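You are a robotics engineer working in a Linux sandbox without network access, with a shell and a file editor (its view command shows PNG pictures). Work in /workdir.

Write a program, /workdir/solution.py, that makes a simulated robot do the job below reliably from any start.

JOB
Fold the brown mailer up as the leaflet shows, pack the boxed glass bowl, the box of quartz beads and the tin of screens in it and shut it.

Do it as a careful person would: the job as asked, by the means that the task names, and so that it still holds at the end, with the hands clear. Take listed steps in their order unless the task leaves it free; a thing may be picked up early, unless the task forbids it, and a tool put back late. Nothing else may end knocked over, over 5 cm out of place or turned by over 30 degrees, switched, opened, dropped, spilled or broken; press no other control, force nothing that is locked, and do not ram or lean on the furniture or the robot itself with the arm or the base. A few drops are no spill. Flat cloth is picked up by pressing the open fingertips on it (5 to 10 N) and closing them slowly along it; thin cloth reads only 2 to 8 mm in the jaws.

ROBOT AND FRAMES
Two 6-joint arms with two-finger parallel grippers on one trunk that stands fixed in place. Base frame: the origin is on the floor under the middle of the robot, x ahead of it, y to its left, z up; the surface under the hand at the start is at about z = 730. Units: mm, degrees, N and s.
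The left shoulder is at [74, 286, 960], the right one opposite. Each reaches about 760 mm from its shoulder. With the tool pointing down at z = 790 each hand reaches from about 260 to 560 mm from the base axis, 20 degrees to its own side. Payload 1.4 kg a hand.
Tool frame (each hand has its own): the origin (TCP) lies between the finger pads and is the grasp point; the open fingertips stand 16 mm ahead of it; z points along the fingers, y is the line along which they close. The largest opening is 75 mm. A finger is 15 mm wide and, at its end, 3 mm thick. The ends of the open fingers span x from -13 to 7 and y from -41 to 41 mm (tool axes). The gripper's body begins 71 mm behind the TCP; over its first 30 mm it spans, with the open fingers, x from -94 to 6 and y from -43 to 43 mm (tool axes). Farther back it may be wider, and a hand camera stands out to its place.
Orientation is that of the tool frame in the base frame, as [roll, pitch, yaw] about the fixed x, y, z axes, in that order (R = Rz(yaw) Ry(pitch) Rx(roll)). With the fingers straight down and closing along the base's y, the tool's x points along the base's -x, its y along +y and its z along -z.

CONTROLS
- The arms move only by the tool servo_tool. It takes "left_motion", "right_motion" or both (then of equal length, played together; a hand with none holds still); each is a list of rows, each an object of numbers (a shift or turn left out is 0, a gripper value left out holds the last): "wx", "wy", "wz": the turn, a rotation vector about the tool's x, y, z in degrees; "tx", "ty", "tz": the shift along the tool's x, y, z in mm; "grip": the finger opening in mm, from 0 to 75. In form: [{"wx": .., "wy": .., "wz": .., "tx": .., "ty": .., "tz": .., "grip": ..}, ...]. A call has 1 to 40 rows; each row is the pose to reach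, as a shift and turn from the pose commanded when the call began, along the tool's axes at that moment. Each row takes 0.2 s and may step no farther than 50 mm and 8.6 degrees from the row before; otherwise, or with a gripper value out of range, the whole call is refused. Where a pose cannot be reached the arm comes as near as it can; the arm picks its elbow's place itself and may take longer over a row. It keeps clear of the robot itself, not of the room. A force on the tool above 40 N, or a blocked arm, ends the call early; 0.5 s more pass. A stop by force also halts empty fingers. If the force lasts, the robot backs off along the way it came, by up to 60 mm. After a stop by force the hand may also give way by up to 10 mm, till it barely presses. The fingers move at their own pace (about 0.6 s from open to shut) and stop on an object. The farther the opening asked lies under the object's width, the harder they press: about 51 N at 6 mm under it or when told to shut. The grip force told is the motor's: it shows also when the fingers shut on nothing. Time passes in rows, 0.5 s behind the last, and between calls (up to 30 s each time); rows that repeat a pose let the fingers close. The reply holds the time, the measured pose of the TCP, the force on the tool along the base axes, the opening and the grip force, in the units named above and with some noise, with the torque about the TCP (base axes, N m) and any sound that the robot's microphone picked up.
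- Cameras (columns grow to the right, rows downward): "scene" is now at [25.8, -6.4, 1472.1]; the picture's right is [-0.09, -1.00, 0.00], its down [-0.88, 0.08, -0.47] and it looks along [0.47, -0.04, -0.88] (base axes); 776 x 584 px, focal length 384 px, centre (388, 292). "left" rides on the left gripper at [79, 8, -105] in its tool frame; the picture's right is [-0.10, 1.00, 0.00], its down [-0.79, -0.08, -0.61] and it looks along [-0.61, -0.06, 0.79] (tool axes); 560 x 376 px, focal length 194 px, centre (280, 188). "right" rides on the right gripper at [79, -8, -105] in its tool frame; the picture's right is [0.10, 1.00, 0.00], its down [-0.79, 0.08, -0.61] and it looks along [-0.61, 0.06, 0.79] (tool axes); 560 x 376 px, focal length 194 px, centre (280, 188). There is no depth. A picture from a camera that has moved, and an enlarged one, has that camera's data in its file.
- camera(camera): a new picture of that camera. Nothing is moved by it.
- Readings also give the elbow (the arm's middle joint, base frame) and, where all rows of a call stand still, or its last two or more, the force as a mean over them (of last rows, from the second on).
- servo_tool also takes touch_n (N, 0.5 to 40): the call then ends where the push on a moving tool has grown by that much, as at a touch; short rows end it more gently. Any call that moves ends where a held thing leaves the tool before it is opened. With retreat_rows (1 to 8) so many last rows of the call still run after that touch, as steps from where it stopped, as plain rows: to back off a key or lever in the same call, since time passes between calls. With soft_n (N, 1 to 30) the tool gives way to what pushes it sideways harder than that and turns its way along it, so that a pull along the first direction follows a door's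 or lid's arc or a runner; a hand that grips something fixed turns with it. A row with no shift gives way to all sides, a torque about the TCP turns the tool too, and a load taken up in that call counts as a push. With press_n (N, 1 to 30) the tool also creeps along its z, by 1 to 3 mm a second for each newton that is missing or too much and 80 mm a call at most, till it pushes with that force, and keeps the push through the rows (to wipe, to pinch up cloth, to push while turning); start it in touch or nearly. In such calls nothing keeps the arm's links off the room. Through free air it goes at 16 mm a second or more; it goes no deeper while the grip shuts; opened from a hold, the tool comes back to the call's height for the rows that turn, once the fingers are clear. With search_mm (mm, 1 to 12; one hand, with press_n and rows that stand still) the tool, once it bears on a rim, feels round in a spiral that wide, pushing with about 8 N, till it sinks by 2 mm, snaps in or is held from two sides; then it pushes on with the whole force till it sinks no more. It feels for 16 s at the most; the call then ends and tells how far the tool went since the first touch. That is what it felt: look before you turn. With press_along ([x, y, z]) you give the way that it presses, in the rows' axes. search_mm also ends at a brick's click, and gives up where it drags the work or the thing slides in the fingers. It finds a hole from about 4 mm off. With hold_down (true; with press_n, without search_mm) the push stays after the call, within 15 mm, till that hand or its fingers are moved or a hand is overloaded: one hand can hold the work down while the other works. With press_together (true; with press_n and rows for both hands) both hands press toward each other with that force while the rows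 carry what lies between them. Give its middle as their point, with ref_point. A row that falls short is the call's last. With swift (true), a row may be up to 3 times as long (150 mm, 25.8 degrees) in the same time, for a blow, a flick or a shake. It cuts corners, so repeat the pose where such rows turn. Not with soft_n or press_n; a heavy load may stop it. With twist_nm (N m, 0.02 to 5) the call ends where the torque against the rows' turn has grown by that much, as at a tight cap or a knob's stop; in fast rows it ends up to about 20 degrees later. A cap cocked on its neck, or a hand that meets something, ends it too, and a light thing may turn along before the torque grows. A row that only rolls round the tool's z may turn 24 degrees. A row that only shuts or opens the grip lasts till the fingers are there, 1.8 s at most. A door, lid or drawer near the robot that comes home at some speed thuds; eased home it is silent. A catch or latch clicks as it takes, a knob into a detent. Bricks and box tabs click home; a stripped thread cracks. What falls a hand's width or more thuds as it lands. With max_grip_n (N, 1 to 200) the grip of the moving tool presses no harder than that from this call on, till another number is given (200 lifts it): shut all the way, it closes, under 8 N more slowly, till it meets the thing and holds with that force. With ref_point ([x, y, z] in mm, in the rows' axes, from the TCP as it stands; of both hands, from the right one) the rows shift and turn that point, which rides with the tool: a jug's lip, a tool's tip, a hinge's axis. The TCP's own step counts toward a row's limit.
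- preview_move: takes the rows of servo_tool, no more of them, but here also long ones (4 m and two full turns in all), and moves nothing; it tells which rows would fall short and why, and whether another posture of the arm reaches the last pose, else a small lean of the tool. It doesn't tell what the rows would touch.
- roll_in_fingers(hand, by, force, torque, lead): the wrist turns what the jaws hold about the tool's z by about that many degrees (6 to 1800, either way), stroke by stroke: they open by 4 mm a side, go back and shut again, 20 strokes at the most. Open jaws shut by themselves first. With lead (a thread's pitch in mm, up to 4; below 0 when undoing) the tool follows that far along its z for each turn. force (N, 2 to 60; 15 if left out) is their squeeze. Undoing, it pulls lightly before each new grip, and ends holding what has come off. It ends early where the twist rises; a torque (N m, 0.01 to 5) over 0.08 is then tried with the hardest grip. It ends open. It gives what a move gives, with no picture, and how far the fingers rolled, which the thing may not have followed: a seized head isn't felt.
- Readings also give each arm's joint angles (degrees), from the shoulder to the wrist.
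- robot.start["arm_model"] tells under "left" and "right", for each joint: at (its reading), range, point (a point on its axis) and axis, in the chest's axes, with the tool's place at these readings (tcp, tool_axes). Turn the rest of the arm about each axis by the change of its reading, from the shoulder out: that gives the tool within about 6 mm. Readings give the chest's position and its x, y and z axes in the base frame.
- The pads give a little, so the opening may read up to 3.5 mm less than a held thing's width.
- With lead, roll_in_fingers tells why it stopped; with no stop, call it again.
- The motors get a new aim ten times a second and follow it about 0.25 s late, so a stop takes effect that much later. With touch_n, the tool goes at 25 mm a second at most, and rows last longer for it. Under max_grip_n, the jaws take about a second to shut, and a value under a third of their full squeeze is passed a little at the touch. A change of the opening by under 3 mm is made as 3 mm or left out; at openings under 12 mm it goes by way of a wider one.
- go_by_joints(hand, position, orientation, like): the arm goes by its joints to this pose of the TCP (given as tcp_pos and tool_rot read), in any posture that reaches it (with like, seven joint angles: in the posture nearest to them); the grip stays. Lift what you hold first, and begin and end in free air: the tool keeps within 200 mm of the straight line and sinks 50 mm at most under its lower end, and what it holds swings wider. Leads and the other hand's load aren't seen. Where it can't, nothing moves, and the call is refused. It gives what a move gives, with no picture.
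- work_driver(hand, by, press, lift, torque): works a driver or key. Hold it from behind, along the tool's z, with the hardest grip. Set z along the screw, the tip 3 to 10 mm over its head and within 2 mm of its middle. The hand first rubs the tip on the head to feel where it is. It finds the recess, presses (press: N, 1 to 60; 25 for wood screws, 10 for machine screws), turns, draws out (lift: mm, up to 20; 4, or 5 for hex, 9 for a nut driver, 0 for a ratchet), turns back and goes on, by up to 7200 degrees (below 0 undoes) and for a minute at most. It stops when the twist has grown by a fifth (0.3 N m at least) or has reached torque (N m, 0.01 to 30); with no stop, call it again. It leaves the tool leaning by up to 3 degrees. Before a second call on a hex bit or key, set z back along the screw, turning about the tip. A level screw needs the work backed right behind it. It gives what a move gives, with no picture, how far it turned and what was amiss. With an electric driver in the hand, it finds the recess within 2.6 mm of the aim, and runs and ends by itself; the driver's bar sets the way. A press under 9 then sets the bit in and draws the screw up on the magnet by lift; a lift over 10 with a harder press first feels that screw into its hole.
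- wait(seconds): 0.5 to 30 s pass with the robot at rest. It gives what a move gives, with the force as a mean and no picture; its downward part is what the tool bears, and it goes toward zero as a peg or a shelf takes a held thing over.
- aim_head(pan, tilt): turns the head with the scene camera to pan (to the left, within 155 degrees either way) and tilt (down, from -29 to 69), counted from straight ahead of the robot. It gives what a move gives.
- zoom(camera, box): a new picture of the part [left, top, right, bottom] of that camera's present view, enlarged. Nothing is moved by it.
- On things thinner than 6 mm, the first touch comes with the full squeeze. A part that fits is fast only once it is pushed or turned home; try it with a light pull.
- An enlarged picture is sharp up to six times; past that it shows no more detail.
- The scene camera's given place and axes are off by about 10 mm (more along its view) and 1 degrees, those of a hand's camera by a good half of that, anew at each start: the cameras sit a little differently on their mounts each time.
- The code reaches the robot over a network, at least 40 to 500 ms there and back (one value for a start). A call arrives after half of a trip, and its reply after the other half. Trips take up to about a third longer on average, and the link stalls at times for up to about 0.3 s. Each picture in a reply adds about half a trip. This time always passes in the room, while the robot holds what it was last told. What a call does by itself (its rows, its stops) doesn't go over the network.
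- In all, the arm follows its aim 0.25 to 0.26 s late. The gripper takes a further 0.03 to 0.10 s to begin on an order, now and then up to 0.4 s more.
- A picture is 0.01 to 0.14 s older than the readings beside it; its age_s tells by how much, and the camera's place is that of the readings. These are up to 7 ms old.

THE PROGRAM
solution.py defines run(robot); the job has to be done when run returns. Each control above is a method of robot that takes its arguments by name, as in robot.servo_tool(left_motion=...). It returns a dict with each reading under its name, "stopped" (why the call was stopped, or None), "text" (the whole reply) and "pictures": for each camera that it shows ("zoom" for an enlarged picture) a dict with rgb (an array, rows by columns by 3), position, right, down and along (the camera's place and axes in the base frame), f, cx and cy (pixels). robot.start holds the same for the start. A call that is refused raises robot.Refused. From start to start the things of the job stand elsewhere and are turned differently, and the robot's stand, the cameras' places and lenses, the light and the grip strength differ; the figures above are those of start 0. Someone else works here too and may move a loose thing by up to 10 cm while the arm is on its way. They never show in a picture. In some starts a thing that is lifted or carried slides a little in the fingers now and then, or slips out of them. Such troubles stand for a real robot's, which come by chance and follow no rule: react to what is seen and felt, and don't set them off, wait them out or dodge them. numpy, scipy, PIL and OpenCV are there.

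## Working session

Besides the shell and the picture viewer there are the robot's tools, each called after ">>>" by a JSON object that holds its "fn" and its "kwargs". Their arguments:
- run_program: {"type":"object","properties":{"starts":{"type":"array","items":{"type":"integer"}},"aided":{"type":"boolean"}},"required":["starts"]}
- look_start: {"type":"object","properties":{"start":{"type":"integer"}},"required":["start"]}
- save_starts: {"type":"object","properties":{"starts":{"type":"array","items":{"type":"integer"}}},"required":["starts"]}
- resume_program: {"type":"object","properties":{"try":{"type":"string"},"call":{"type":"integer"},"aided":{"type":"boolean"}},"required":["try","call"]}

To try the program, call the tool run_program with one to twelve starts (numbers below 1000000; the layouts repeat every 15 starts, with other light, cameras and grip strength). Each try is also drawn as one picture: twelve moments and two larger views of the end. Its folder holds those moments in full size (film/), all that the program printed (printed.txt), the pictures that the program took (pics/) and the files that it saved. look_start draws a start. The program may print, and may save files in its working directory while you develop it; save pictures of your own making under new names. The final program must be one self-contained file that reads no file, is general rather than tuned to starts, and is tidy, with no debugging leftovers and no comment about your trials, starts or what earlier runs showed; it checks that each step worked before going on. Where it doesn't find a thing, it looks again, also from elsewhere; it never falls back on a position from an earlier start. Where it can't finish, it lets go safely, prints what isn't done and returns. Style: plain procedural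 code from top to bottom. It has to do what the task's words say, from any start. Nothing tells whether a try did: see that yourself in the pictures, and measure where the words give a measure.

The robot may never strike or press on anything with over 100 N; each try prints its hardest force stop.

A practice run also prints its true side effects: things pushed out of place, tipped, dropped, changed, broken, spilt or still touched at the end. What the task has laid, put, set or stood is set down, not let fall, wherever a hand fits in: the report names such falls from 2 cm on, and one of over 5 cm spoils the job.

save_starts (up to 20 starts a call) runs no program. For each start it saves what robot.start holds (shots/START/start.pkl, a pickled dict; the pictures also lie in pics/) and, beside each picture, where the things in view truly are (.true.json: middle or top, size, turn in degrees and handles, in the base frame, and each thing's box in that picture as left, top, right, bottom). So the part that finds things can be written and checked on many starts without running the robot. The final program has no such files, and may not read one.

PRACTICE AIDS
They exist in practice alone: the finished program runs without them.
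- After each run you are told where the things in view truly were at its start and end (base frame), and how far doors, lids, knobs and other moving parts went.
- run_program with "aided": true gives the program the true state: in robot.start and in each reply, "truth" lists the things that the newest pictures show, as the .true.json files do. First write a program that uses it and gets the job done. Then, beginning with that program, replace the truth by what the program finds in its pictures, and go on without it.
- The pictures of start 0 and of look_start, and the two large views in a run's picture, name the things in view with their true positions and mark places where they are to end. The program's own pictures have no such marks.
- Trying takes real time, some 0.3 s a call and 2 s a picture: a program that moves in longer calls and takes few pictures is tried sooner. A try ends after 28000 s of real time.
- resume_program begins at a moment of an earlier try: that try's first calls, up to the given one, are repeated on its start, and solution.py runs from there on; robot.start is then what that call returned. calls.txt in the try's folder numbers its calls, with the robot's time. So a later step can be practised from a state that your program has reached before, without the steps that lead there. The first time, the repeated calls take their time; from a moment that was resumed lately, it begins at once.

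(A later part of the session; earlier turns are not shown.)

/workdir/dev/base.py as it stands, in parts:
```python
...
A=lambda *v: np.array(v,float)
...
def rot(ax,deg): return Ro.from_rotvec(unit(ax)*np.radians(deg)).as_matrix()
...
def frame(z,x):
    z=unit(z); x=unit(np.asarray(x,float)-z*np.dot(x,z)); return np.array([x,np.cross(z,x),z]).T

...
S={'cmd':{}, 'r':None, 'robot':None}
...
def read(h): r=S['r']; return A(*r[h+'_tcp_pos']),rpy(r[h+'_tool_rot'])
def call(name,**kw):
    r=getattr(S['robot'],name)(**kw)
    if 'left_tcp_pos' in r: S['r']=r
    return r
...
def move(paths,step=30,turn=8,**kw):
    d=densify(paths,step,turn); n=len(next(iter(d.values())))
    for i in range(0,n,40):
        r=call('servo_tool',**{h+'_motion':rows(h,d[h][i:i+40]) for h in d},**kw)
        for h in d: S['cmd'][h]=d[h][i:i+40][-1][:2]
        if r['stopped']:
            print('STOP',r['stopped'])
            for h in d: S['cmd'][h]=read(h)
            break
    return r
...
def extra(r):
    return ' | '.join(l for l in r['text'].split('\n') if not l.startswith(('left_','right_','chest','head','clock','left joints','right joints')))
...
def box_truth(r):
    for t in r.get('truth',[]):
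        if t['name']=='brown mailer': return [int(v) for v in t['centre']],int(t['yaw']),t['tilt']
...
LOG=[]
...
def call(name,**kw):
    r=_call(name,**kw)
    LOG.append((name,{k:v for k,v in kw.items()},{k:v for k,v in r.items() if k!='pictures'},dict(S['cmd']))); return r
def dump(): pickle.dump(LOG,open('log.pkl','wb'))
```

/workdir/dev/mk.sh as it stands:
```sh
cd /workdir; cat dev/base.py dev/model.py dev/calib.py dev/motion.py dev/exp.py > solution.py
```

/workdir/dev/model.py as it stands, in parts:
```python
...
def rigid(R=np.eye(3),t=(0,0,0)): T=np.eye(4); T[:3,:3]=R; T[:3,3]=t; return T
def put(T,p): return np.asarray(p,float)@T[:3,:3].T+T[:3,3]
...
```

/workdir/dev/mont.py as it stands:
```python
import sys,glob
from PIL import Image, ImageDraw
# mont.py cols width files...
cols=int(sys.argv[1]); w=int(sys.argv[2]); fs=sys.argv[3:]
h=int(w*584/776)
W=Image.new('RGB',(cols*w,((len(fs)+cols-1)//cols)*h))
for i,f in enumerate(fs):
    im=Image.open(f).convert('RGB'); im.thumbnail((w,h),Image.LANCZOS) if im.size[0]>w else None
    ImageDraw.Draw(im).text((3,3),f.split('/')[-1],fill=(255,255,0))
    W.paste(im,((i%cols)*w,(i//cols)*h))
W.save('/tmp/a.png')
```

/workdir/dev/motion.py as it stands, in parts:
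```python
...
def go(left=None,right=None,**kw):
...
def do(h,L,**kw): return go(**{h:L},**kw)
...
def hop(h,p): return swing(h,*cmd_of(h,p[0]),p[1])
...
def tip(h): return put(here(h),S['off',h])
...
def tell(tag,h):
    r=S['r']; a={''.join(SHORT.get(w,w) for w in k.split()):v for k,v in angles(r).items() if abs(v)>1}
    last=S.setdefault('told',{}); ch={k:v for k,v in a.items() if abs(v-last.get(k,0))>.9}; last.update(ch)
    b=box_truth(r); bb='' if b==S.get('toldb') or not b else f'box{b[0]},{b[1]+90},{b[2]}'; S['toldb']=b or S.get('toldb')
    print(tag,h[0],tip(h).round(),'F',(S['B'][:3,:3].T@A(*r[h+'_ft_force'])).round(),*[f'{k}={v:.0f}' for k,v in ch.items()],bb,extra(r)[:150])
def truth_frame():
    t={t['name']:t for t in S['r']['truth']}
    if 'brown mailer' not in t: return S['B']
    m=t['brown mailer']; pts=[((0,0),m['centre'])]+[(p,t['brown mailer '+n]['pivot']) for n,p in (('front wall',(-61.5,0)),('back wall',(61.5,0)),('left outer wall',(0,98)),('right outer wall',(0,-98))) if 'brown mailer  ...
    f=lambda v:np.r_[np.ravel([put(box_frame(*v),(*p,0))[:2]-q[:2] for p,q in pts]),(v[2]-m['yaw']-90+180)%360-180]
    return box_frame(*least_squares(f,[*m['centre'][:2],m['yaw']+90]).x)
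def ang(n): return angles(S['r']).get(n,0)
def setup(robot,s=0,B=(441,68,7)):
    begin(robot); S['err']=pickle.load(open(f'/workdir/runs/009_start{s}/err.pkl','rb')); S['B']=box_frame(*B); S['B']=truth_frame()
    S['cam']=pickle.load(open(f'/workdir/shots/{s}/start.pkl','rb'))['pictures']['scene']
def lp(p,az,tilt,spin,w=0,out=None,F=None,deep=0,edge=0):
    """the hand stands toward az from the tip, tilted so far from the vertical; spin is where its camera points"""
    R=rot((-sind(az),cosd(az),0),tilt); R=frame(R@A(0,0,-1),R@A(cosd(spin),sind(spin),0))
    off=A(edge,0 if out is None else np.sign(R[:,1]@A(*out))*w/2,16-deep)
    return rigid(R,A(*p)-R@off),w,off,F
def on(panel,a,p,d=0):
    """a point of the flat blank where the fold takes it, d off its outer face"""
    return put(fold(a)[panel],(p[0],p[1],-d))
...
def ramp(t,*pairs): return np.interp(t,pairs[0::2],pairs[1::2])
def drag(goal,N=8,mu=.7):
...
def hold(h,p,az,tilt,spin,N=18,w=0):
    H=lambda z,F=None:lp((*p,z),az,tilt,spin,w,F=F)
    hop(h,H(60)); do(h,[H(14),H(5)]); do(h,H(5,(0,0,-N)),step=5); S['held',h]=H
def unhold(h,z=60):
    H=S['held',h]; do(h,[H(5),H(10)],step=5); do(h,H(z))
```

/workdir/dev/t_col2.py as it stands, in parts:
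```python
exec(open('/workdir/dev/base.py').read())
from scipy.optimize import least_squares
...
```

```bash
cd /workdir; cat > dev/exp.py <<'EOF'
SIDE={'left':1,'right':-1}; OTHER={'left':'right','right':'left'}; LR={'left':'L','right':'R'}
def say_(*a):
    if S.get('loud'): tell(*a)
def hold_side(h,x=0,y=55,N=18): s=SIDE[h]; hold(h,(x,s*y),s*105,33,s*110,N)
def back_wall():
    hold('right',(-28,-70),-124,52,-57)
    n=A(-.945,-.326,0)
    def W(a,gap=0,up=0,F=None):
        p=on('wingL',{'back':a},(227,115),-1.5)-n*(2.5+gap)+(0,0,up-1.5)
        az=ramp(a,10,134,70,90)
        return lp(p,az,ramp(a,0,27,135,38),az,F=F,edge=7)
    hop('left',W(0,7,50)); go(left=[W(0,7,8),W(0,7,0,(0,0,-4))]); go(left=W(0,F=n*7+(0,0,-3)),step=5)
    F=lambda a:n*ramp(a,10,7,30,4,60,2.5,145,1.3)+(0,0,ramp(a,0,0,8,1.7,45,1,90,0,135,-1.3))
    go(left=[W(a,F=F(a)) for a in (2,4,8)],step=2); go(left=[W(a,F=F(a)) for a in range(12,31,3)],step=6); say_(30,'left')
    call('wait',seconds=3); go(left=[W(a,ramp(a,10,10,30,0)) for a in range(25,0,-5)]); say_('rest','left')
    go(left=W(0,8,2)); go(left=W(6,0,-15,F(0)),step=5)
    go(left=[W(a,0,-15,F(a)) for a in range(9,135,4)],step=10); say_('over','left')
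    call('wait',seconds=10); go(left=[W(a,0,-15) for a in range(130,60,-10)]+[W(62,20,40)]); say_('off','left'); unhold('right',90)
def front_wall():
    h='right'; n=A(1,0,0)
    def W(a,gap=0,up=0,F=None):
        p=on('front',{'front':a},(-124.3,-65),-1.5)-n*(2.5+gap)+(0,0,up-1.5)
        az=ramp(a,10,-65,70,-92)
        return lp(p,az,ramp(a,0,27,135,32),az,F=F,edge=7)
    hop(h,W(0,7,70)); hop('left',lp((60,190,150),90,20,90)); S['B']=truth_frame(); hold_side('left',-2,0,20); say_('hold','left')
    do(h,[W(0,7,8),W(0,7,0,(0,0,-4))]); do(h,W(0,F=n*10+(0,0,-3)),step=5)
    F=lambda a:n*ramp(a,15,10,45,6,90,4,135,3)+(0,0,ramp(a,0,0,15,4,45,2.5,90,0,135,-3))
    do(h,[W(a,F=F(a)) for a in (5,10,15,20,25,30)],step=2); say_(30,h); call('wait',seconds=3)
    do(h,[W(a,ramp(a,5,8,30,0)) for a in range(25,0,-5)]); say_('rest',h); do(h,W(0,8,1)); do(h,W(6,0,-5,F(0)),step=5)
    for A0 in (30,60,90,120,132):
        do(h,[W(a,0,-ramp(a,60,5,100,12),F(a)) for a in (A0-20,A0-10,A0)],step=4); say_(A0,h)
    call('wait',seconds=10); say_('w',h); do(h,[W(a,0,-12) for a in range(120,60,-10)]+[W(65,10,40)]); say_('off',h)
def ear(h,wall,top):
    s=SIDE[h]; name=wall[0]+'ear'+LR[h]; a0=ang(wall+' wall') or 76
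    way={'front':((80,27,90),(80,27,90),(80,27,90)),'back':((125,53,180 if s>0 else 85),(110,43,110),(112,40,93))}[wall]
    def W(a,d=3,F=None):
        az,tilt,spin=[np.interp(a,(0,75,150),v) for v in zip(*way)]
        return lp(on(name,{wall:a0,name:a},(88 if wall=='back' else -88,s*136),d),s*az,tilt,s*spin,F=F)
    p=W(0,22); up=A(0,s*50,60) if wall=='back' else A(0,0,60)
    hop(h,(rigid(t=up)@p[0],*p[1:])); do(h,p)
    for A0 in (0,40,80,120,top):
        do(h,[W(a) for a in (max(A0-20,0),A0)],step=8); say_(A0,h)
    call('wait',seconds=5); say_('w',h)
    do(h,[W(a) for a in range(top-20,60,-20)]+[W(55,10)]); p=W(55,10); do(h,(rigid(t=A(-20*(wall=='back'),s*40,70))@p[0],*p[1:])); say_('off',h)
def run(robot):
    setup(robot); drag((370,140,18)); S['loud']=1; back_wall(); front_wall(); unhold('left'); hold_side('left'); ear('right','front',140); ear('right','back',140); call('camera',camera='scene')
EOF
sh dev/mk.sh
```

```text
(no output)
```

>>> {"fn": "run_program", "kwargs": {"starts": [0], "aided": true}}

```text
start 0: the program ran to its end; ended at 198 s after 68 calls; force stops 1, the hardest at 40 N; side effects: spares mailer is still touched; picture: runs/041_start0/film.png
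truly, at the start (base frame, mm): brown mailer middle [441.0, 68.0, 731.0], turned -83.0 degrees; boxed glass bowl middle [322.0, -175.0, 742.0], turned 13.0 degrees; brown mailer inside top [445.0, 68.0, 733.0], turned -83.0 degrees; box of quartz beads middle [299.0, -296.0, 739.0], turned -43.0 degrees; tin of screens middle [421.0, -313.0, 739.0], turned -63.0 degrees; brown mailer front wall middle [349.0, 57.0, 731.0], turned to 0.0 degrees (shut 90.0, open 0.0); brown mailer right front ear middle [364.0, -65.0, 731.0], turned to -0.0 degrees (shut 90.0, open 0.0); brown mailer left front ear middle [336.0, 178.0, 731.0], turned to -0.0 degrees (shut 90.0, open 0.0); brown mailer right inner wall middle [464.0, -130.0, 731.0], turned to 0.0 degrees (shut 90.0, open 0.0); brown mailer right wall top middle [460.0, -96.0, 731.0], turned to 0.0 degrees (shut 90.0, open 0.0); brown mailer right outer wall middle [456.0, -62.0, 731.0], turned to 0.0 degrees (shut 90.0, open 0.0); brown mailer left outer wall middle [426.0, 197.0, 731.0], turned to 0.0 degrees (shut 90.0, open 0.0); brown mailer left wall top middle [422.0, 231.0, 731.0], turned to 0.0 degrees (shut 90.0, open 0.0); mailer leaflet middle [649.0, -285.0, 863.0], turned -90.0 degrees; brown mailer back wall middle [534.0, 78.0, 731.0], turned to -0.0 degrees (shut 90.0, open 0.0); brown mailer left inner wall middle [418.0, 265.0, 731.0], turned to 0.0 degrees (shut 90.0, open 0.0)
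truly, at the end (base frame, mm): brown mailer middle [328.0, 135.0, 731.0], turned -67.0 degrees; boxed glass bowl middle [322.0, -175.0, 742.0], turned 13.0 degrees; brown mailer inside top [332.0, 136.0, 733.0], turned -67.0 degrees; box of quartz beads middle [299.0, -296.0, 739.0], turned -43.0 degrees; tin of screens middle [421.0, -313.0, 739.0], turned -63.0 degrees; brown mailer left outer wall middle [277.0, 254.0, 731.0], turned to 0.0 degrees (shut 90.0, open 0.0); brown mailer left wall top middle [264.0, 286.0, 732.0], turned to 0.8 degrees (shut 90.0, open 0.0); brown mailer left front ear middle [196.0, 211.0, 732.0], turned to 0.2 degrees (shut 90.0, open 0.0); brown mailer left back ear middle [364.0, 283.0, 736.0], turned to 1.1 degrees (shut 90.0, open 0.0); brown mailer front wall middle [243.0, 98.0, 732.0], turned to 0.2 degrees (shut 90.0, open 0.0); brown mailer right wall top middle [393.0, -17.0, 732.0], turned to -0.1 degrees (shut 90.0, open 0.0); brown mailer right inner wall middle [407.0, -48.0, 732.0], turned to -0.1 degrees (shut 90.0, open 0.0); brown mailer back wall middle [414.0, 171.0, 736.0], turned to 7.6 degrees (shut 90.0, open 0.0); brown mailer right outer wall middle [380.0, 15.0, 732.0], turned to 0.1 degrees (shut 90.0, open 0.0); brown mailer right back ear middle [461.0, 58.0, 735.0], turned to -0.5 degrees (shut 90.0, open 0.0); brown mailer left inner wall middle [250.0, 318.0, 732.0], turned to 0.8 degrees (shut 90.0, open 0.0)
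truly, parts that move: brown mailer front wall turns from 90 (shut) to 0 (open) degrees: 0 at the start, 0 to 0.2 on the way, 0.2 at the end; brown mailer right front ear turns from 90 (shut) to 0 (open) degrees: -0 at the start, -0 to -0 on the way, 0 at the end; brown mailer left front ear turns from 90 (shut) to 0 (open) degrees: -0 at the start, -0 to 0.2 on the way, 0.2 at the end; brown mailer right inner wall turns from 90 (shut) to 0 (open) degrees: 0 at the start, -0.2 to 0 on the way, -0.1 at the end; brown mailer right wall top turns from 90 (shut) to 0 (open) degrees: 0 at the start, -0.2 to 0.2 on the way, -0.1 at the end; brown mailer right outer wall turns from 90 (shut) to 0 (open) degrees: 0 at the start, 0 to 0.2 on the way, 0.1 at the end; brown mailer left outer wall turns from 90 (shut) to 0 (open) degrees: 0 at the start, 0 to 0.6 on the way, 0 at the end; brown mailer left wall top turns from 90 (shut) to 0 (open) degrees: 0 at the start, 0 to 1.1 on the way, 0.8 at the end
(370, 140, 18) [372.2 136.   16.9]
30 l [190. 110.  79.] F [-1.  0. -1.] box[373, 137, 731],17,0 
rest l [237. 120.  16.] F [-4.  1.  1.]  
over l [-56. 118. 105.] F [ 3. -0.  0.] b=15  
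off l [161. 123. 184.] F [-6.  0. -2.] lid=14  
hold l [-3.  5.  2.] F [-2.  2. 25.] b=16 Lbe=1 Lt=1 box[323, 133, 731],20,0 
SHORT right row 3 (row 3: the arm would meet the robot's body; short by 10.0 mm and 0.0 degrees)
30 r [-78. -55.  40.] F [ 4.  2. -2.]  
SHORT right row 5 (row 5: the arm would meet the robot's body; short by 3.0 mm and 1.0 degrees)
rest r [-128.  -62.   16.] F [-1. -1.  2.]  right hand out of reach, approached as far as the arm can: row 5 (row 5: the arm would meet the robot's body; short by 3.0 mm and 1.0 degrees)
SHORT right row 1 (row 1: the arm would meet the robot's body; short by 17.0 mm and 1.0 degrees)
30 r [-78. -56.  32.] F [ 2.  1. -3.]  
60 r [-70. -60.  53.] F [ 2.  2. -2.]  
90 r [-43. -65.  55.] F [-4. -1.  1.]  
120 r [-18. -68.  42.] F [-7. -4.  2.] box[323, 132, 731],20,0 
132 r [-17. -65.  38.] F [-8. -7. 10.] box[323, 133, 731],20,0 
w r [-16. -65.  38.] F [-6. -6. 10.]  
off r [-101.  -65.   93.] F [-0. -0. -3.]  
0 r [ -71. -136.   25.] F [-4. -1.  3.] box[324, 133, 731],20,0 
40 r [ -45. -130.   31.] F [-5. -2.  2.] box[324, 132, 731],20,0 
80 r [ -29. -106.   34.] F [-5. -2.  1.]  
120 r [-32. -78.  35.] F [-4. -2.  2.]  
140 r [-40. -67.  32.] F [1. 0. 0.]  
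w r [-40. -67.  32.] F [0. 0. 0.]  
off r [ -41. -171.   99.] F [ 1. -0. -3.]  
STOP stopped in row 3 (left hand): the force on the tool passed its limit at 40 N (the readings are from after the stop); the commanded pose is now the measured one
0 r [  96. -141.    8.] F [ 6. -2. -1.] b=7 box[328, 135, 731],23,0 stops so far: 1, the hardest at 40 N
40 r [  76. -130.   24.] F [-0. -0. -2.]  stops so far: 1, the hardest at 40 N
80 r [  72. -106.   46.] F [-6. -1. -0.]  stops so far: 1, the hardest at 40 N
120 r [ 70. -77.  44.] F [-5. -2.  2.]  stops so far: 1, the hardest at 40 N
140 r [ 73. -66.  35.] F [-1. -1.  1.]  stops so far: 1, the hardest at 40 N
w r [ 73. -66.  35.] F [-0. -1.  1.]  stops so far: 1, the hardest at 40 N
off r [  56. -168.   99.] F [ 2.  0. -2.]  stops so far: 1, the hardest at 40 N
```

```bash
cd /workdir; cp dev/exp.py dev/seq.py; cat > dev/exp.py <<'EOF'
def run(robot):
    setup(robot); drag((360,150,20))
    hold('right',(0,-40),-124,45,-90); rng=np.random.default_rng(1)
    n=A(-.945,-.326,0); t=A(-.326,.945,0); Z=A(0,0,1)
    for w,side,lean,yaw,N in ((0,27,0,25,7),(70,25,6,20,7),(70,0,6,0,7),(0,27,12,20,7),(70,25,12,25,7),(70,12,6,25,7),(0,0,0,0,7),(70,25,6,20,10)):
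      o=[]
      for rep in range(5):
        y=rng.uniform(103,125); e=rng.normal(0,1,3)*(1.5,1.5,.5)
        def W(a,gap=0,up=0,F=None):
            p=on('wingL',{'back':a},(225+(121-y)*.345,y),-1.5)-n*((0 if w else 2.5)+gap)+(0,0,up-1.5)+e
            R=rot(Z,yaw)@rot(t,lean)@rot(n,side)
            R=R@frame(-Z,t); off=A(7 if side else 0,np.sign(R[:,1]@-n)*w/2,16)
            return rigid(R,p-R@off),w,off,F
        S['B']=truth_frame()
        hop('left',W(0,8,30)); go(left=[W(0,8,8),W(0,8,0,(0,0,-4))]); go(left=W(0,F=n*N+(0,0,-3)),step=5); p0=tip('left')
        go(left=[W(a,F=n*N) for a in (2,7,14)],step=2); a=ang('back wall'); call('wait',seconds=3); o.append(f"{a:.1f}/{ang('back wall'):.1f}")
        go(left=W(14,10)); go(left=W(0,10,40))
        if ang('left lid wing')>.6 or ang('back wall')>.5: go(left=[W(0,-14,30),W(0,-14,3,(0,0,-4)),W(0,-14,30)],step=8)
      print(w,side,lean,yaw,N,*o)
EOF
sh dev/mk.sh
```

```text
(no output)
```

>>> {"fn": "run_program", "kwargs": {"starts": [0], "aided": true}}

```text
start 0: the program ran to its end; ended at 851 s after 324 calls; force stops 0; side effects: spares mailer is still touched; picture: runs/042_start0/film.png
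truly, at the start (base frame, mm): brown mailer middle [441.0, 68.0, 731.0], turned -83.0 degrees; boxed glass bowl middle [322.0, -175.0, 742.0], turned 13.0 degrees; brown mailer inside top [445.0, 68.0, 733.0], turned -83.0 degrees; box of quartz beads middle [299.0, -296.0, 739.0], turned -43.0 degrees; tin of screens middle [421.0, -313.0, 739.0], turned -63.0 degrees; brown mailer front wall middle [349.0, 57.0, 731.0], turned to 0.0 degrees (shut 90.0, open 0.0); brown mailer right front ear middle [364.0, -65.0, 731.0], turned to -0.0 degrees (shut 90.0, open 0.0); brown mailer left front ear middle [336.0, 178.0, 731.0], turned to -0.0 degrees (shut 90.0, open 0.0); brown mailer right inner wall middle [464.0, -130.0, 731.0], turned to 0.0 degrees (shut 90.0, open 0.0); brown mailer right wall top middle [460.0, -96.0, 731.0], turned to 0.0 degrees (shut 90.0, open 0.0); brown mailer right outer wall middle [456.0, -62.0, 731.0], turned to 0.0 degrees (shut 90.0, open 0.0); brown mailer left outer wall middle [426.0, 197.0, 731.0], turned to 0.0 degrees (shut 90.0, open 0.0); brown mailer left wall top middle [422.0, 231.0, 731.0], turned to 0.0 degrees (shut 90.0, open 0.0); mailer leaflet middle [649.0, -285.0, 863.0], turned -90.0 degrees; brown mailer back wall middle [534.0, 78.0, 731.0], turned to -0.0 degrees (shut 90.0, open 0.0); brown mailer left inner wall middle [418.0, 265.0, 731.0], turned to 0.0 degrees (shut 90.0, open 0.0)
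truly, at the end (base frame, mm): brown mailer middle [361.0, 144.0, 731.0], turned -69.0 degrees; boxed glass bowl middle [322.0, -175.0, 742.0], turned 13.0 degrees; brown mailer inside top [365.0, 145.0, 733.0], turned -69.0 degrees; box of quartz beads middle [299.0, -296.0, 739.0], turned -43.0 degrees; tin of screens middle [421.0, -313.0, 739.0], turned -63.0 degrees; brown mailer left lid wing middle [494.0, 313.0, 732.0], turned to -0.0 degrees (shut 90.0, open 0.0); brown mailer right outer wall middle [408.0, 22.0, 732.0], turned to 0.1 degrees (shut 90.0, open 0.0); brown mailer front wall middle [274.0, 110.0, 732.0], turned to 0.1 degrees (shut 90.0, open 0.0); brown mailer lid middle [533.0, 210.0, 732.0], turned to -0.2 degrees (shut 90.0, open 0.0); brown mailer left back ear middle [403.0, 291.0, 732.0], turned to -0.0 degrees (shut 90.0, open 0.0); brown mailer back wall middle [448.0, 177.0, 732.0], turned to 0.1 degrees (shut 90.0, open 0.0); brown mailer right front ear middle [319.0, -3.0, 732.0], turned to 0.0 degrees (shut 90.0, open 0.0); brown mailer right wall top middle [420.0, -10.0, 732.0], turned to -0.0 degrees (shut 90.0, open 0.0); brown mailer right back ear middle [490.0, 62.0, 732.0], turned to 0.1 degrees (shut 90.0, open 0.0); brown mailer tuck flap middle [615.0, 241.0, 732.0], turned to 0.5 degrees (shut 90.0, open 0.0); brown mailer right inner wall middle [432.0, -42.0, 732.0], turned to -0.1 degrees (shut 90.0, open 0.0)
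truly, parts that move: brown mailer front wall turns from 90 (shut) to 0 (open) degrees: 0 at the start, 0 to 0.1 on the way, 0.1 at the end; brown mailer right front ear turns from 90 (shut) to 0 (open) degrees: -0 at the start, -0 to -0 on the way, 0 at the end; brown mailer left front ear turns from 90 (shut) to 0 (open) degrees: -0 at the start, -0 to 0.1 on the way, 0.1 at the end; brown mailer right inner wall turns from 90 (shut) to 0 (open) degrees: 0 at the start, -0.1 to 0 on the way, -0.1 at the end; brown mailer right wall top turns from 90 (shut) to 0 (open) degrees: 0 at the start, 0 to 0.2 on the way, -0 at the end; brown mailer right outer wall turns from 90 (shut) to 0 (open) degrees: 0 at the start, 0 to 0.1 on the way, 0.1 at the end; brown mailer left outer wall turns from 90 (shut) to 0 (open) degrees: 0 at the start, 0 to 0 on the way, 0 at the end; brown mailer left wall top turns from 90 (shut) to 0 (open) degrees: 0 at the start, 0 to 0.5 on the way, 0.5 at the end
(360, 150, 20) [363.8 144.3  18.3]
0 27 0 25 7 7.5/7.5 8.0/8.0 7.5/7.5 7.9/7.9 7.6/7.6
70 25 6 20 7 7.5/7.5 7.5/7.5 7.8/7.9 7.5/7.5 7.6/7.6
70 0 6 0 7 7.2/7.3 7.5/7.5 7.1/7.3 7.0/7.1 7.1/7.2
0 27 12 20 7 7.6/7.7 7.9/7.9 7.0/7.0 7.6/7.7 6.9/6.9
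70 25 12 25 7 8.2/8.2 8.0/8.0 7.8/7.8 7.7/7.8 7.1/7.1
70 12 6 25 7 7.5/7.5 7.6/7.6 7.5/7.6 7.0/7.1 7.6/7.6
0 0 0 0 7 7.0/7.1 7.4/7.4 7.4/7.4 7.3/7.4 7.3/7.3
70 25 6 20 10 7.1/7.1 6.6/6.6 7.3/7.3 6.9/6.9 6.7/6.7
```

```bash
cd /workdir; sed -n 1,40p runs/041_start0/calls.txt | cut -c1-110; python3 dev/mont.py 3 500 runs/041_start0/film/0[2-7]*
```

```text
1 2.1 s servo_tool
2 4.8 s servo_tool
3 7.2 s servo_tool
4 13.5 s servo_tool
5 17.6 s servo_tool
6 21.9 s servo_tool
7 23.4 s servo_tool
8 27.4 s servo_tool
9 30.0 s servo_tool
10 31.4 s servo_tool
11 34.0 s servo_tool
12 38.2 s servo_tool
13 42.0 s servo_tool
14 45.8 s wait
15 47.7 s servo_tool
16 48.9 s servo_tool
17 51.5 s servo_tool
18 60.5 s servo_tool
19 66.3 s servo_tool
20 77.2 s wait
21 80.0 s servo_tool
22 84.6 s servo_tool
23 86.1 s servo_tool
24 89.4 s servo_tool
25 91.5 s servo_tool
26 94.6 s servo_tool
27 96.1 s servo_tool
28 98.6 s servo_tool
29 100.1 s servo_tool
30 103.0 s servo_tool
31 108.5 s servo_tool
32 112.4 s wait
33 114.4 s servo_tool
34 115.5 s servo_tool
35 118.3 s servo_tool
36 120.8 s servo_tool
37 123.3 s servo_tool
38 126.0 s servo_tool
39 128.8 s servo_tool
40 131.5 s servo_tool
```

View /tmp/a.png

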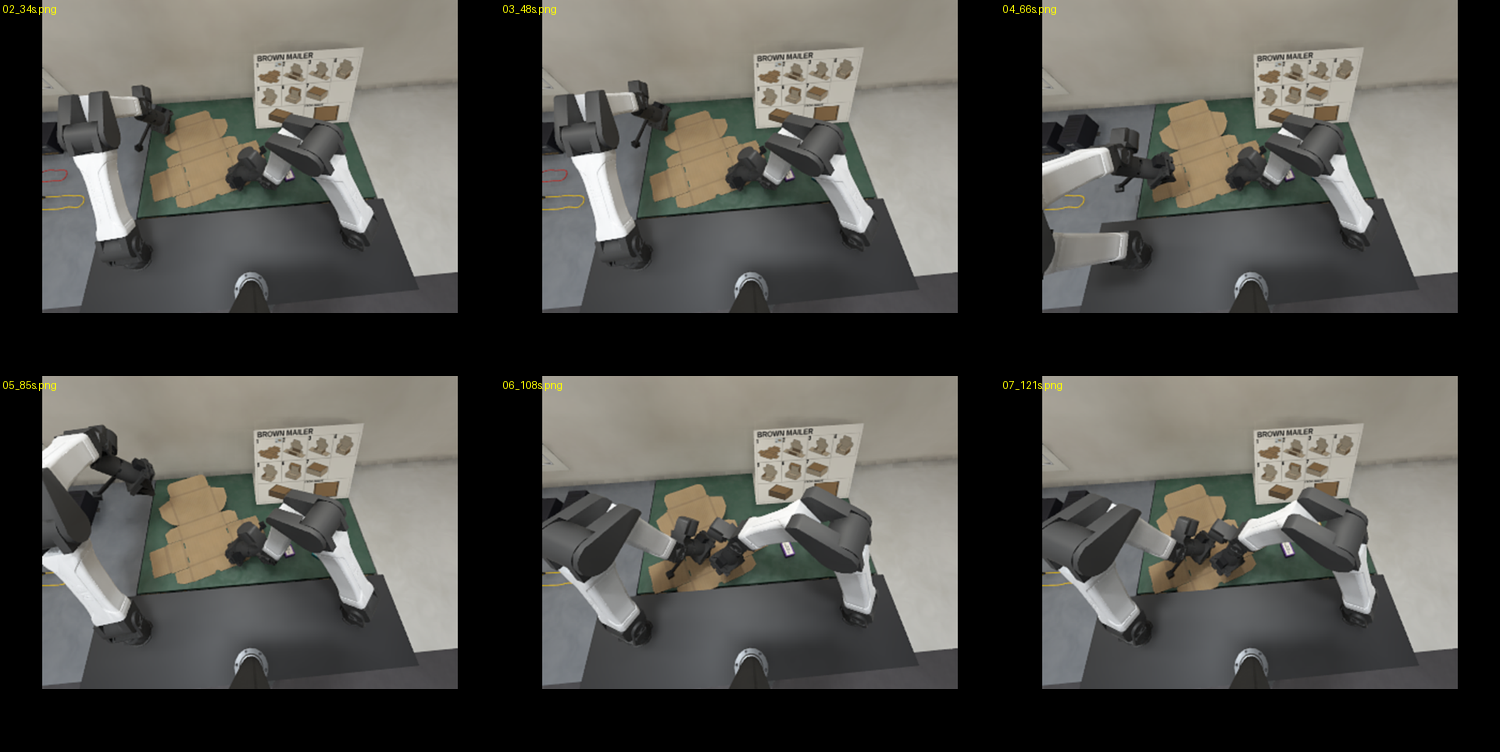

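```bash
cd /workdir; cat > dev/seq.py <<'EOF'
SIDE={'left':1,'right':-1}; OTHER={'left':'right','right':'left'}; LR={'left':'L','right':'R'}
def say_(*a):
    if S.get('loud'): tell(*a)
def hold_side(h,x=0,y=55,N=18): s=SIDE[h]; hold(h,(x,s*y),s*105,33,s*110,N)
def moved(p,d,w=None): return (rigid(t=A(*d))@p[0],p[1] if w is None else w,p[2],None)
def standby(h): s=SIDE[h]; hop(h,lp((-10,s*215,150),s*90,20,s*120))
def prise(h,W,n,N,top,step):
    for attempt in range(5):
        do(h,[W(0,7,8),W(0,7,0,(0,0,-4))]); do(h,W(0,F=n*N+(0,0,-3)),step=5)
        for lo,a in ((0,top/3),(top/3,top)):
            path=[W(t,F=n*N) for t in np.linspace(lo,a,5)[1:]]; do(h,path,step=step)
            ok=(tip(h)-put(path[-1][0],path[-1][2]))@n<14
            if not ok: break
        say_(f'prise {a:.0f} {ok}',h)
        if ok:
            call('wait',seconds=3); do(h,[W(t,ramp(t,0,8,top/2,8,top,0)) for t in np.linspace(top,0,7)[:-1]]); do(h,W(0,8,1)); say_('rest',h); return True
        do(h,[W(a,0,10),W(a,12,10),W(0,12,20)]); N+=1
def back_wall():
    hold('right',(-28,-70),-124,52,-57)
    n=A(-.945,-.326,0)
    def W(a,gap=0,up=0,F=None):
        p=on('wingL',{'back':a},(227,115),-1.5)-n*(2.5+gap)+(0,0,up-1.5)
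        az=ramp(a,35,134,80,90)
        return lp(p,az,ramp(a,35,27,135,38),az,F=F,edge=7)
    hop('left',W(0,7,50)); prise('left',W,n,7,33,3)
    F=lambda a:n*ramp(a,30,6,60,3,135,1.3)+(0,0,ramp(a,90,0,135,-1.3))
    go(left=W(6,0,-15,F(0)),step=5); go(left=[W(a,0,-15,F(a)) for a in range(9,135,4)],step=8); say_('over','left')
    call('wait',seconds=10); go(left=[W(a,0,-15) for a in range(130,60,-10)]+[moved(W(70,5),(10,70,20))]); say_('off','left'); standby('left'); unhold('right',90)
def front_wall():
    h='right'; n=A(1,0,0)
    def W(a,gap=0,up=0,F=None):
        p=on('front',{'front':a},(-124.3,-65),-1.5)-n*(2.5+gap)+(0,0,up-1.5)
        az=ramp(a,30,-65,80,-92)
        return lp(p,az,ramp(a,30,27,135,32),az,F=F,edge=7)
    hop(h,W(0,7,70)); S['B']=truth_frame(); hold_side('left',-2,0,20); say_('hold','left')
    prise(h,W,n,11,28,1.5)
    F=lambda a:n*ramp(a,25,10,50,6,90,4,135,3)+(0,0,ramp(a,90,0,135,-3))
    do(h,W(6,0,-5,F(0)),step=5)
    for A0 in (30,60,90,120,132):
        do(h,[W(a,0,-ramp(a,60,5,100,12),F(a)) for a in (A0-20,A0-10,A0)],step=4); say_(A0,h)
    call('wait',seconds=10); say_('w',h); do(h,[W(a,0,-12) for a in range(120,60,-10)]+[W(65,10,40)]); say_('off',h); unhold('left')
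def ear(h,wall,top):
    s=SIDE[h]; name=wall[0]+'ear'+LR[h]; a0=ang(wall+' wall') or 76
    way={'front':((80,27,90),(80,27,90),(80,27,90)),'back':((125,53,180 if s>0 else 85),(110,43,110),(112,40,93))}[wall]
    def W(a,d=3,F=None):
        az,tilt,spin=[np.interp(a,(0,75,150),v) for v in zip(*way)]
        return lp(on(name,{wall:a0,name:a},(88 if wall=='back' else -88,s*136),d),s*az,tilt,s*spin,F=F)
    p=W(0,22); hop(h,moved(p,(0,s*60,60) if wall=='back' else (0,0,60))); do(h,p)
    for A0 in (0,40,80,120,top):
        do(h,[W(a) for a in (max(A0-20,0),A0)],step=8); say_(A0,h)
    call('wait',seconds=5); say_('w',h)
    do(h,[W(a) for a in range(top-20,60,-20)]+[W(55,10)]); do(h,moved(W(55,10),(-20*(wall=='back'),s*60,70))); say_('off',h)
EOF
cat > dev/exp.py <<'EOF'
def run(robot):
    setup(robot); drag((370,140,18)); S['loud']=1; back_wall(); front_wall(); hold_side('left'); ear('right','front',140); ear('right','back',140); call('camera',camera='scene')
EOF
echo 'cd /workdir; cat dev/base.py dev/model.py dev/calib.py dev/motion.py dev/seq.py dev/exp.py > solution.py' > dev/mk.sh
python3 - <<'EOF'
s=open('/workdir/dev/motion.py').read()
s=s.replace("extra(r)[:150])","' '.join(l[:90] for l in extra(r).split(' | ') if l and not l.startswith(('stops so','right hand out','left hand out'))))")
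open('/workdir/dev/motion.py','w').write(s)
EOF
sh dev/mk.sh
```

```text
(no output)
```

>>> {"fn": "run_program", "kwargs": {"starts": [0], "aided": true}}

```text
start 0: the program ran to its end; ended at 244 s after 84 calls; force stops 1, the hardest at 40 N; side effects: spares mailer is still touched; picture: runs/043_start0/film.png
truly, at the start (base frame, mm): brown mailer middle [441.0, 68.0, 731.0], turned -83.0 degrees; boxed glass bowl middle [322.0, -175.0, 742.0], turned 13.0 degrees; brown mailer inside top [445.0, 68.0, 733.0], turned -83.0 degrees; box of quartz beads middle [299.0, -296.0, 739.0], turned -43.0 degrees; tin of screens middle [421.0, -313.0, 739.0], turned -63.0 degrees; brown mailer front wall middle [349.0, 57.0, 731.0], turned to 0.0 degrees (shut 90.0, open 0.0); brown mailer right front ear middle [364.0, -65.0, 731.0], turned to -0.0 degrees (shut 90.0, open 0.0); brown mailer left front ear middle [336.0, 178.0, 731.0], turned to -0.0 degrees (shut 90.0, open 0.0); brown mailer right inner wall middle [464.0, -130.0, 731.0], turned to 0.0 degrees (shut 90.0, open 0.0); brown mailer right wall top middle [460.0, -96.0, 731.0], turned to 0.0 degrees (shut 90.0, open 0.0); brown mailer right outer wall middle [456.0, -62.0, 731.0], turned to 0.0 degrees (shut 90.0, open 0.0); brown mailer left outer wall middle [426.0, 197.0, 731.0], turned to 0.0 degrees (shut 90.0, open 0.0); brown mailer left wall top middle [422.0, 231.0, 731.0], turned to 0.0 degrees (shut 90.0, open 0.0); mailer leaflet middle [649.0, -285.0, 863.0], turned -90.0 degrees; brown mailer back wall middle [534.0, 78.0, 731.0], turned to -0.0 degrees (shut 90.0, open 0.0); brown mailer left inner wall middle [418.0, 265.0, 731.0], turned to 0.0 degrees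 (shut 90.0, open 0.0)
truly, at the end (base frame, mm): brown mailer middle [362.0, 154.0, 731.0], turned -60.0 degrees; boxed glass bowl middle [322.0, -175.0, 742.0], turned 13.0 degrees; brown mailer inside top [365.0, 156.0, 733.0], turned -60.0 degrees; box of quartz beads middle [299.0, -296.0, 739.0], turned -43.0 degrees; tin of screens middle [421.0, -313.0, 739.0], turned -63.0 degrees; brown mailer left outer wall middle [298.0, 267.0, 731.0], turned to 0.0 degrees (shut 90.0, open 0.0); brown mailer back wall middle [426.0, 190.0, 761.0], turned to 68.1 degrees (shut 90.0, open 0.0); brown mailer front wall middle [281.0, 108.0, 731.0], turned to 0.0 degrees (shut 90.0, open 0.0); brown mailer left back ear middle [365.0, 296.0, 760.0], turned to 0.0 degrees (shut 90.0, open 0.0); brown mailer left front ear middle [222.0, 215.0, 732.0], turned to 0.7 degrees (shut 90.0, open 0.0); brown mailer left wall top middle [281.0, 297.0, 732.0], turned to 0.5 degrees (shut 90.0, open 0.0); brown mailer right inner wall middle [460.0, -20.0, 732.0], turned to -0.2 degrees (shut 90.0, open 0.0); brown mailer right wall top middle [443.0, 10.0, 732.0], turned to -0.1 degrees (shut 90.0, open 0.0); brown mailer right outer wall middle [426.0, 41.0, 732.0], turned to 0.1 degrees (shut 90.0, open 0.0); brown mailer left inner wall middle [264.0, 327.0, 732.0], turned to 0.4 degrees (shut 90.0, open 0.0); brown mailer right back ear middle [486.0, 83.0, 760.0], turned to -0.0 degrees (shut 90.0, open 0.0)
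truly, parts that move: brown mailer front wall turns from 90 (shut) to 0 (open) degrees: 0 at the start, 0 to 0.8 on the way, 0 at the end; brown mailer right front ear turns from 90 (shut) to 0 (open) degrees: -0 at the start, -0 to -0 on the way, 0 at the end; brown mailer left front ear turns from 90 (shut) to 0 (open) degrees: -0 at the start, -0 to 0.8 on the way, 0.7 at the end; brown mailer right inner wall turns from 90 (shut) to 0 (open) degrees: 0 at the start, -0.3 to 0 on the way, -0.2 at the end; brown mailer right wall top turns from 90 (shut) to 0 (open) degrees: 0 at the start, -0.3 to 0.2 on the way, -0.1 at the end; brown mailer right outer wall turns from 90 (shut) to 0 (open) degrees: 0 at the start, 0 to 0.3 on the way, 0.1 at the end; brown mailer left outer wall turns from 90 (shut) to 0 (open) degrees: 0 at the start, 0 to 0.8 on the way, 0 at the end; brown mailer left wall top turns from 90 (shut) to 0 (open) degrees: 0 at the start, 0 to 0.8 on the way, 0.5 at the end
(370, 140, 18) [373.  135.1  16.6]
prise 33 True l [198. 117.  85.] F [10.  3. -1.] Llidw=11 lid=14 b=21 box[372, 136, 731],17,0 
rest l [235. 119.   3.] F [-4.  1.  1.] lid=-1 b=5  
over l [-51. 118. 105.] F [4. 0. 1.] Llidw=4 lid=8 b=132 box[372, 136, 731],18,0 
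off l [136. 190. 174.] F [-2. -1.  1.] Llidw=2 b=75 lid=1  
hold l [-3.  4.  2.] F [-3.  2. 25.] b=69 box[346, 143, 731],22,0 
STOP stopped in row 3 (left hand): the force on the tool passed its limit at 40 N (the readings are from after the stop); the commanded pose is now the measured one
prise 28 False r [-62. -58.  39.] F [-1.  1. -2.] box[352, 146, 731],24,0 
prise 9 False r [-61. -57.  21.] F [ 1.  1. -3.] b=68 box[362, 154, 731],30,0 
prise 9 False r [-56. -56.  21.] F [ 4.  1. -3.]  
prise 9 False r [-52. -55.  24.] F [-0.  0. -2.]  
prise 9 False r [-47. -56.  25.] F [-0. -0. -3.]  
30 r [-69. -60.  33.] F [ 0. -0. -4.]  
60 r [-64. -62.  54.] F [-1. -1. -2.]  
90 r [-38. -63.  60.] F [-4. -1.  1.]  
120 r [-13. -66.  47.] F [-5. -2.  2.]  
132 r [ -7. -66.  40.] F [-9. -5.  5.]  
w r [ -6. -66.  40.] F [-5. -2.  4.]  
off r [-96. -65.  97.] F [ 0. -1. -1.]  
0 r [ -67. -137.   28.] F [-5. -0.  1.]  
40 r [ -40. -129.   35.] F [-5. -1.  1.]  
80 r [ -23. -106.   39.] F [-4. -2.  1.]  
120 r [-25. -77.  41.] F [-5. -4.  1.]  
140 r [-34. -65.  37.] F [ 4.  2. -1.]  
w r [-34. -65.  37.] F [ 4.  1. -0.]  
off r [ -39. -187.  104.] F [ 0.  1. -3.]  
0 r [  80. -135.   26.] F [ 5.  0. -4.]  
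40 r [  56. -130.   37.] F [-0. -1. -3.]  
80 r [  41. -105.   47.] F [-2. -2.  2.]  
120 r [ 40. -77.  45.] F [-6. -3.  2.]  
140 r [ 49. -65.  44.] F [-1. -1.  0.]  
w r [ 49. -65.  44.] F [-3. -1.  0.]  
off r [  33. -190.  107.] F [ 4.  1. -3.]
```

```bash
cd /workdir; cat >> dev/motion.py <<'EOF'
import traceback
_call2=call
def call(name,**kw):
    r=_call2(name,**kw); b=box_truth(r); o=S.get('seenb')
    if b:
        if o and (np.hypot(b[0][0]-o[0][0],b[0][1]-o[0][1])>2.5 or abs(b[1]-o[1])>1.5) and S.get('loud'):
            print('MOVED',len(LOG),o[0][:2],o[1]+90,'->',b[0][:2],b[1]+90,[f'{f.name}:{f.lineno}' for f in traceback.extract_stack()[:-2] if f.filename.endswith('solution.py')][-3:])
        S['seenb']=b
    return r
class Done(Exception): pass
def run(robot):
    try: main(robot)
    except Done as e: print('gave up',e)
    dump()
EOF
sed -i "s/        do(h,\[W(a,0,10),W(a,12,10),W(0,12,20)\]); N+=1/        do(h,[W(a,0,10),W(a,12,10),W(0,12,20)]); S['B']=truth_frame()\n    raise Done('prise')/" dev/seq.py
python3 - <<'EOF'
s=open('/workdir/dev/base.py').read()
s=s.replace("""            print('STOP',r['stopped'])
            for h in d: S['cmd'][h]=read(h)
            break""","""            print('STOP',r['stopped'][:80])
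            for h in d: S['cmd'][h]=read(h)
            if 'touch_n' not in kw: raise Done('stop')
            break""")
open('/workdir/dev/base.py','w').write(s)
EOF
sed -i 's/def run/def main/' dev/exp.py; sh dev/mk.sh
```

```text
(no output)
```

>>> {"fn": "run_program", "kwargs": {"starts": [0], "aided": true}}

```text
start 0: the program ran to its end; ended at 105 s after 30 calls; force stops 1, the hardest at 40 N; side effects: spares mailer is still touched; picture: runs/044_start0/film.png
truly, at the start (base frame, mm): brown mailer middle [441.0, 68.0, 731.0], turned -83.0 degrees; boxed glass bowl middle [322.0, -175.0, 742.0], turned 13.0 degrees; brown mailer inside top [445.0, 68.0, 733.0], turned -83.0 degrees; box of quartz beads middle [299.0, -296.0, 739.0], turned -43.0 degrees; tin of screens middle [421.0, -313.0, 739.0], turned -63.0 degrees; brown mailer front wall middle [349.0, 57.0, 731.0], turned to 0.0 degrees (shut 90.0, open 0.0); brown mailer right front ear middle [364.0, -65.0, 731.0], turned to -0.0 degrees (shut 90.0, open 0.0); brown mailer left front ear middle [336.0, 178.0, 731.0], turned to -0.0 degrees (shut 90.0, open 0.0); brown mailer right inner wall middle [464.0, -130.0, 731.0], turned to 0.0 degrees (shut 90.0, open 0.0); brown mailer right wall top middle [460.0, -96.0, 731.0], turned to 0.0 degrees (shut 90.0, open 0.0); brown mailer right outer wall middle [456.0, -62.0, 731.0], turned to 0.0 degrees (shut 90.0, open 0.0); brown mailer left outer wall middle [426.0, 197.0, 731.0], turned to 0.0 degrees (shut 90.0, open 0.0); brown mailer left wall top middle [422.0, 231.0, 731.0], turned to 0.0 degrees (shut 90.0, open 0.0); mailer leaflet middle [649.0, -285.0, 863.0], turned -90.0 degrees; brown mailer back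 wall middle [534.0, 78.0, 731.0], turned to -0.0 degrees (shut 90.0, open 0.0); brown mailer left inner wall middle [418.0, 265.0, 731.0], turned to 0.0 degrees (shut 90.0, open 0.0)
truly, at the end (base frame, mm): brown mailer middle [372.0, 138.0, 731.0], turned -72.0 degrees; boxed glass bowl middle [322.0, -175.0, 742.0], turned 13.0 degrees; brown mailer inside top [375.0, 140.0, 733.0], turned -72.0 degrees; box of quartz beads middle [299.0, -296.0, 739.0], turned -43.0 degrees; tin of screens middle [421.0, -313.0, 739.0], turned -63.0 degrees; brown mailer right front ear middle [323.0, -6.0, 732.0], turned to 0.1 degrees (shut 90.0, open 0.0); brown mailer back wall middle [441.0, 161.0, 761.0], turned to 69.0 degrees (shut 90.0, open 0.0); brown mailer front wall middle [284.0, 110.0, 732.0], turned to 0.0 degrees (shut 90.0, open 0.0); brown mailer left outer wall middle [331.0, 262.0, 732.0], turned to 0.5 degrees (shut 90.0, open 0.0); brown mailer right outer wall middle [412.0, 15.0, 732.0], turned to 0.2 degrees (shut 90.0, open 0.0); brown mailer left back ear middle [402.0, 277.0, 760.0], turned to 0.0 degrees (shut 90.0, open 0.0); brown mailer left front ear middle [247.0, 226.0, 732.0], turned to 0.8 degrees (shut 90.0, open 0.0); brown mailer lid middle [472.0, 171.0, 846.0], turned to 0.4 degrees (shut 90.0, open 0.0); brown mailer right back ear middle [478.0, 45.0, 760.0], turned to 0.0 degrees (shut 90.0, open 0.0); brown mailer left wall top middle [320.0, 295.0, 732.0], turned to 0.4 degrees (shut 90.0, open 0.0); brown mailer right wall top middle [423.0, -18.0, 732.0], turned to -0.0 degrees (shut 90.0, open 0.0)
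truly, parts that move: brown mailer front wall turns from 90 (shut) to 0 (open) degrees: 0 at the start, 0 to 0.1 on the way, 0 at the end; brown mailer right front ear turns from 90 (shut) to 0 (open) degrees: -0 at the start, -0 to 0.1 on the way, 0.1 at the end; brown mailer left front ear turns from 90 (shut) to 0 (open) degrees: -0 at the start, -0 to 0.8 on the way, 0.8 at the end; brown mailer right inner wall turns from 90 (shut) to 0 (open) degrees: 0 at the start, -0.3 to 0 on the way, -0.3 at the end; brown mailer right wall top turns from 90 (shut) to 0 (open) degrees: 0 at the start, 0 to 0.2 on the way, -0 at the end; brown mailer right outer wall turns from 90 (shut) to 0 (open) degrees: 0 at the start, 0 to 0.2 on the way, 0.2 at the end; brown mailer left outer wall turns from 90 (shut) to 0 (open) degrees: 0 at the start, 0 to 0.5 on the way, 0.5 at the end; brown mailer left wall top turns from 90 (shut) to 0 (open) degrees: 0 at the start, 0 to 0.5 on the way, 0.4 at the end
(370, 140, 18) [373.5 134.5  16.2]
prise 33 True l [197. 117.  85.] F [ 9.  3. -0.] Llidw=11 lid=14 b=21 box[373, 135, 731],17,0 
rest l [235. 119.   4.] F [-0. -0.  3.] lid=-2 b=5  
over l [-51. 118. 106.] F [4. 1. 1.] Llidw=4 lid=8 b=132 box[372, 135, 731],17,0 
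off l [136. 190. 174.] F [-5. -0. -2.] Llidw=2 b=75 lid=1  
MOVED 24 [373, 136] 17 -> [370, 138] 18 ['unhold:305', 'do:248', 'go:243']
hold l [-3.  4.  2.] F [-3.  1. 25.] b=69 box[370, 138, 731],18,0 
STOP stopped in row 11 (left hand): the force on the tool passed its limit at 40 N (t
gave up stop
```

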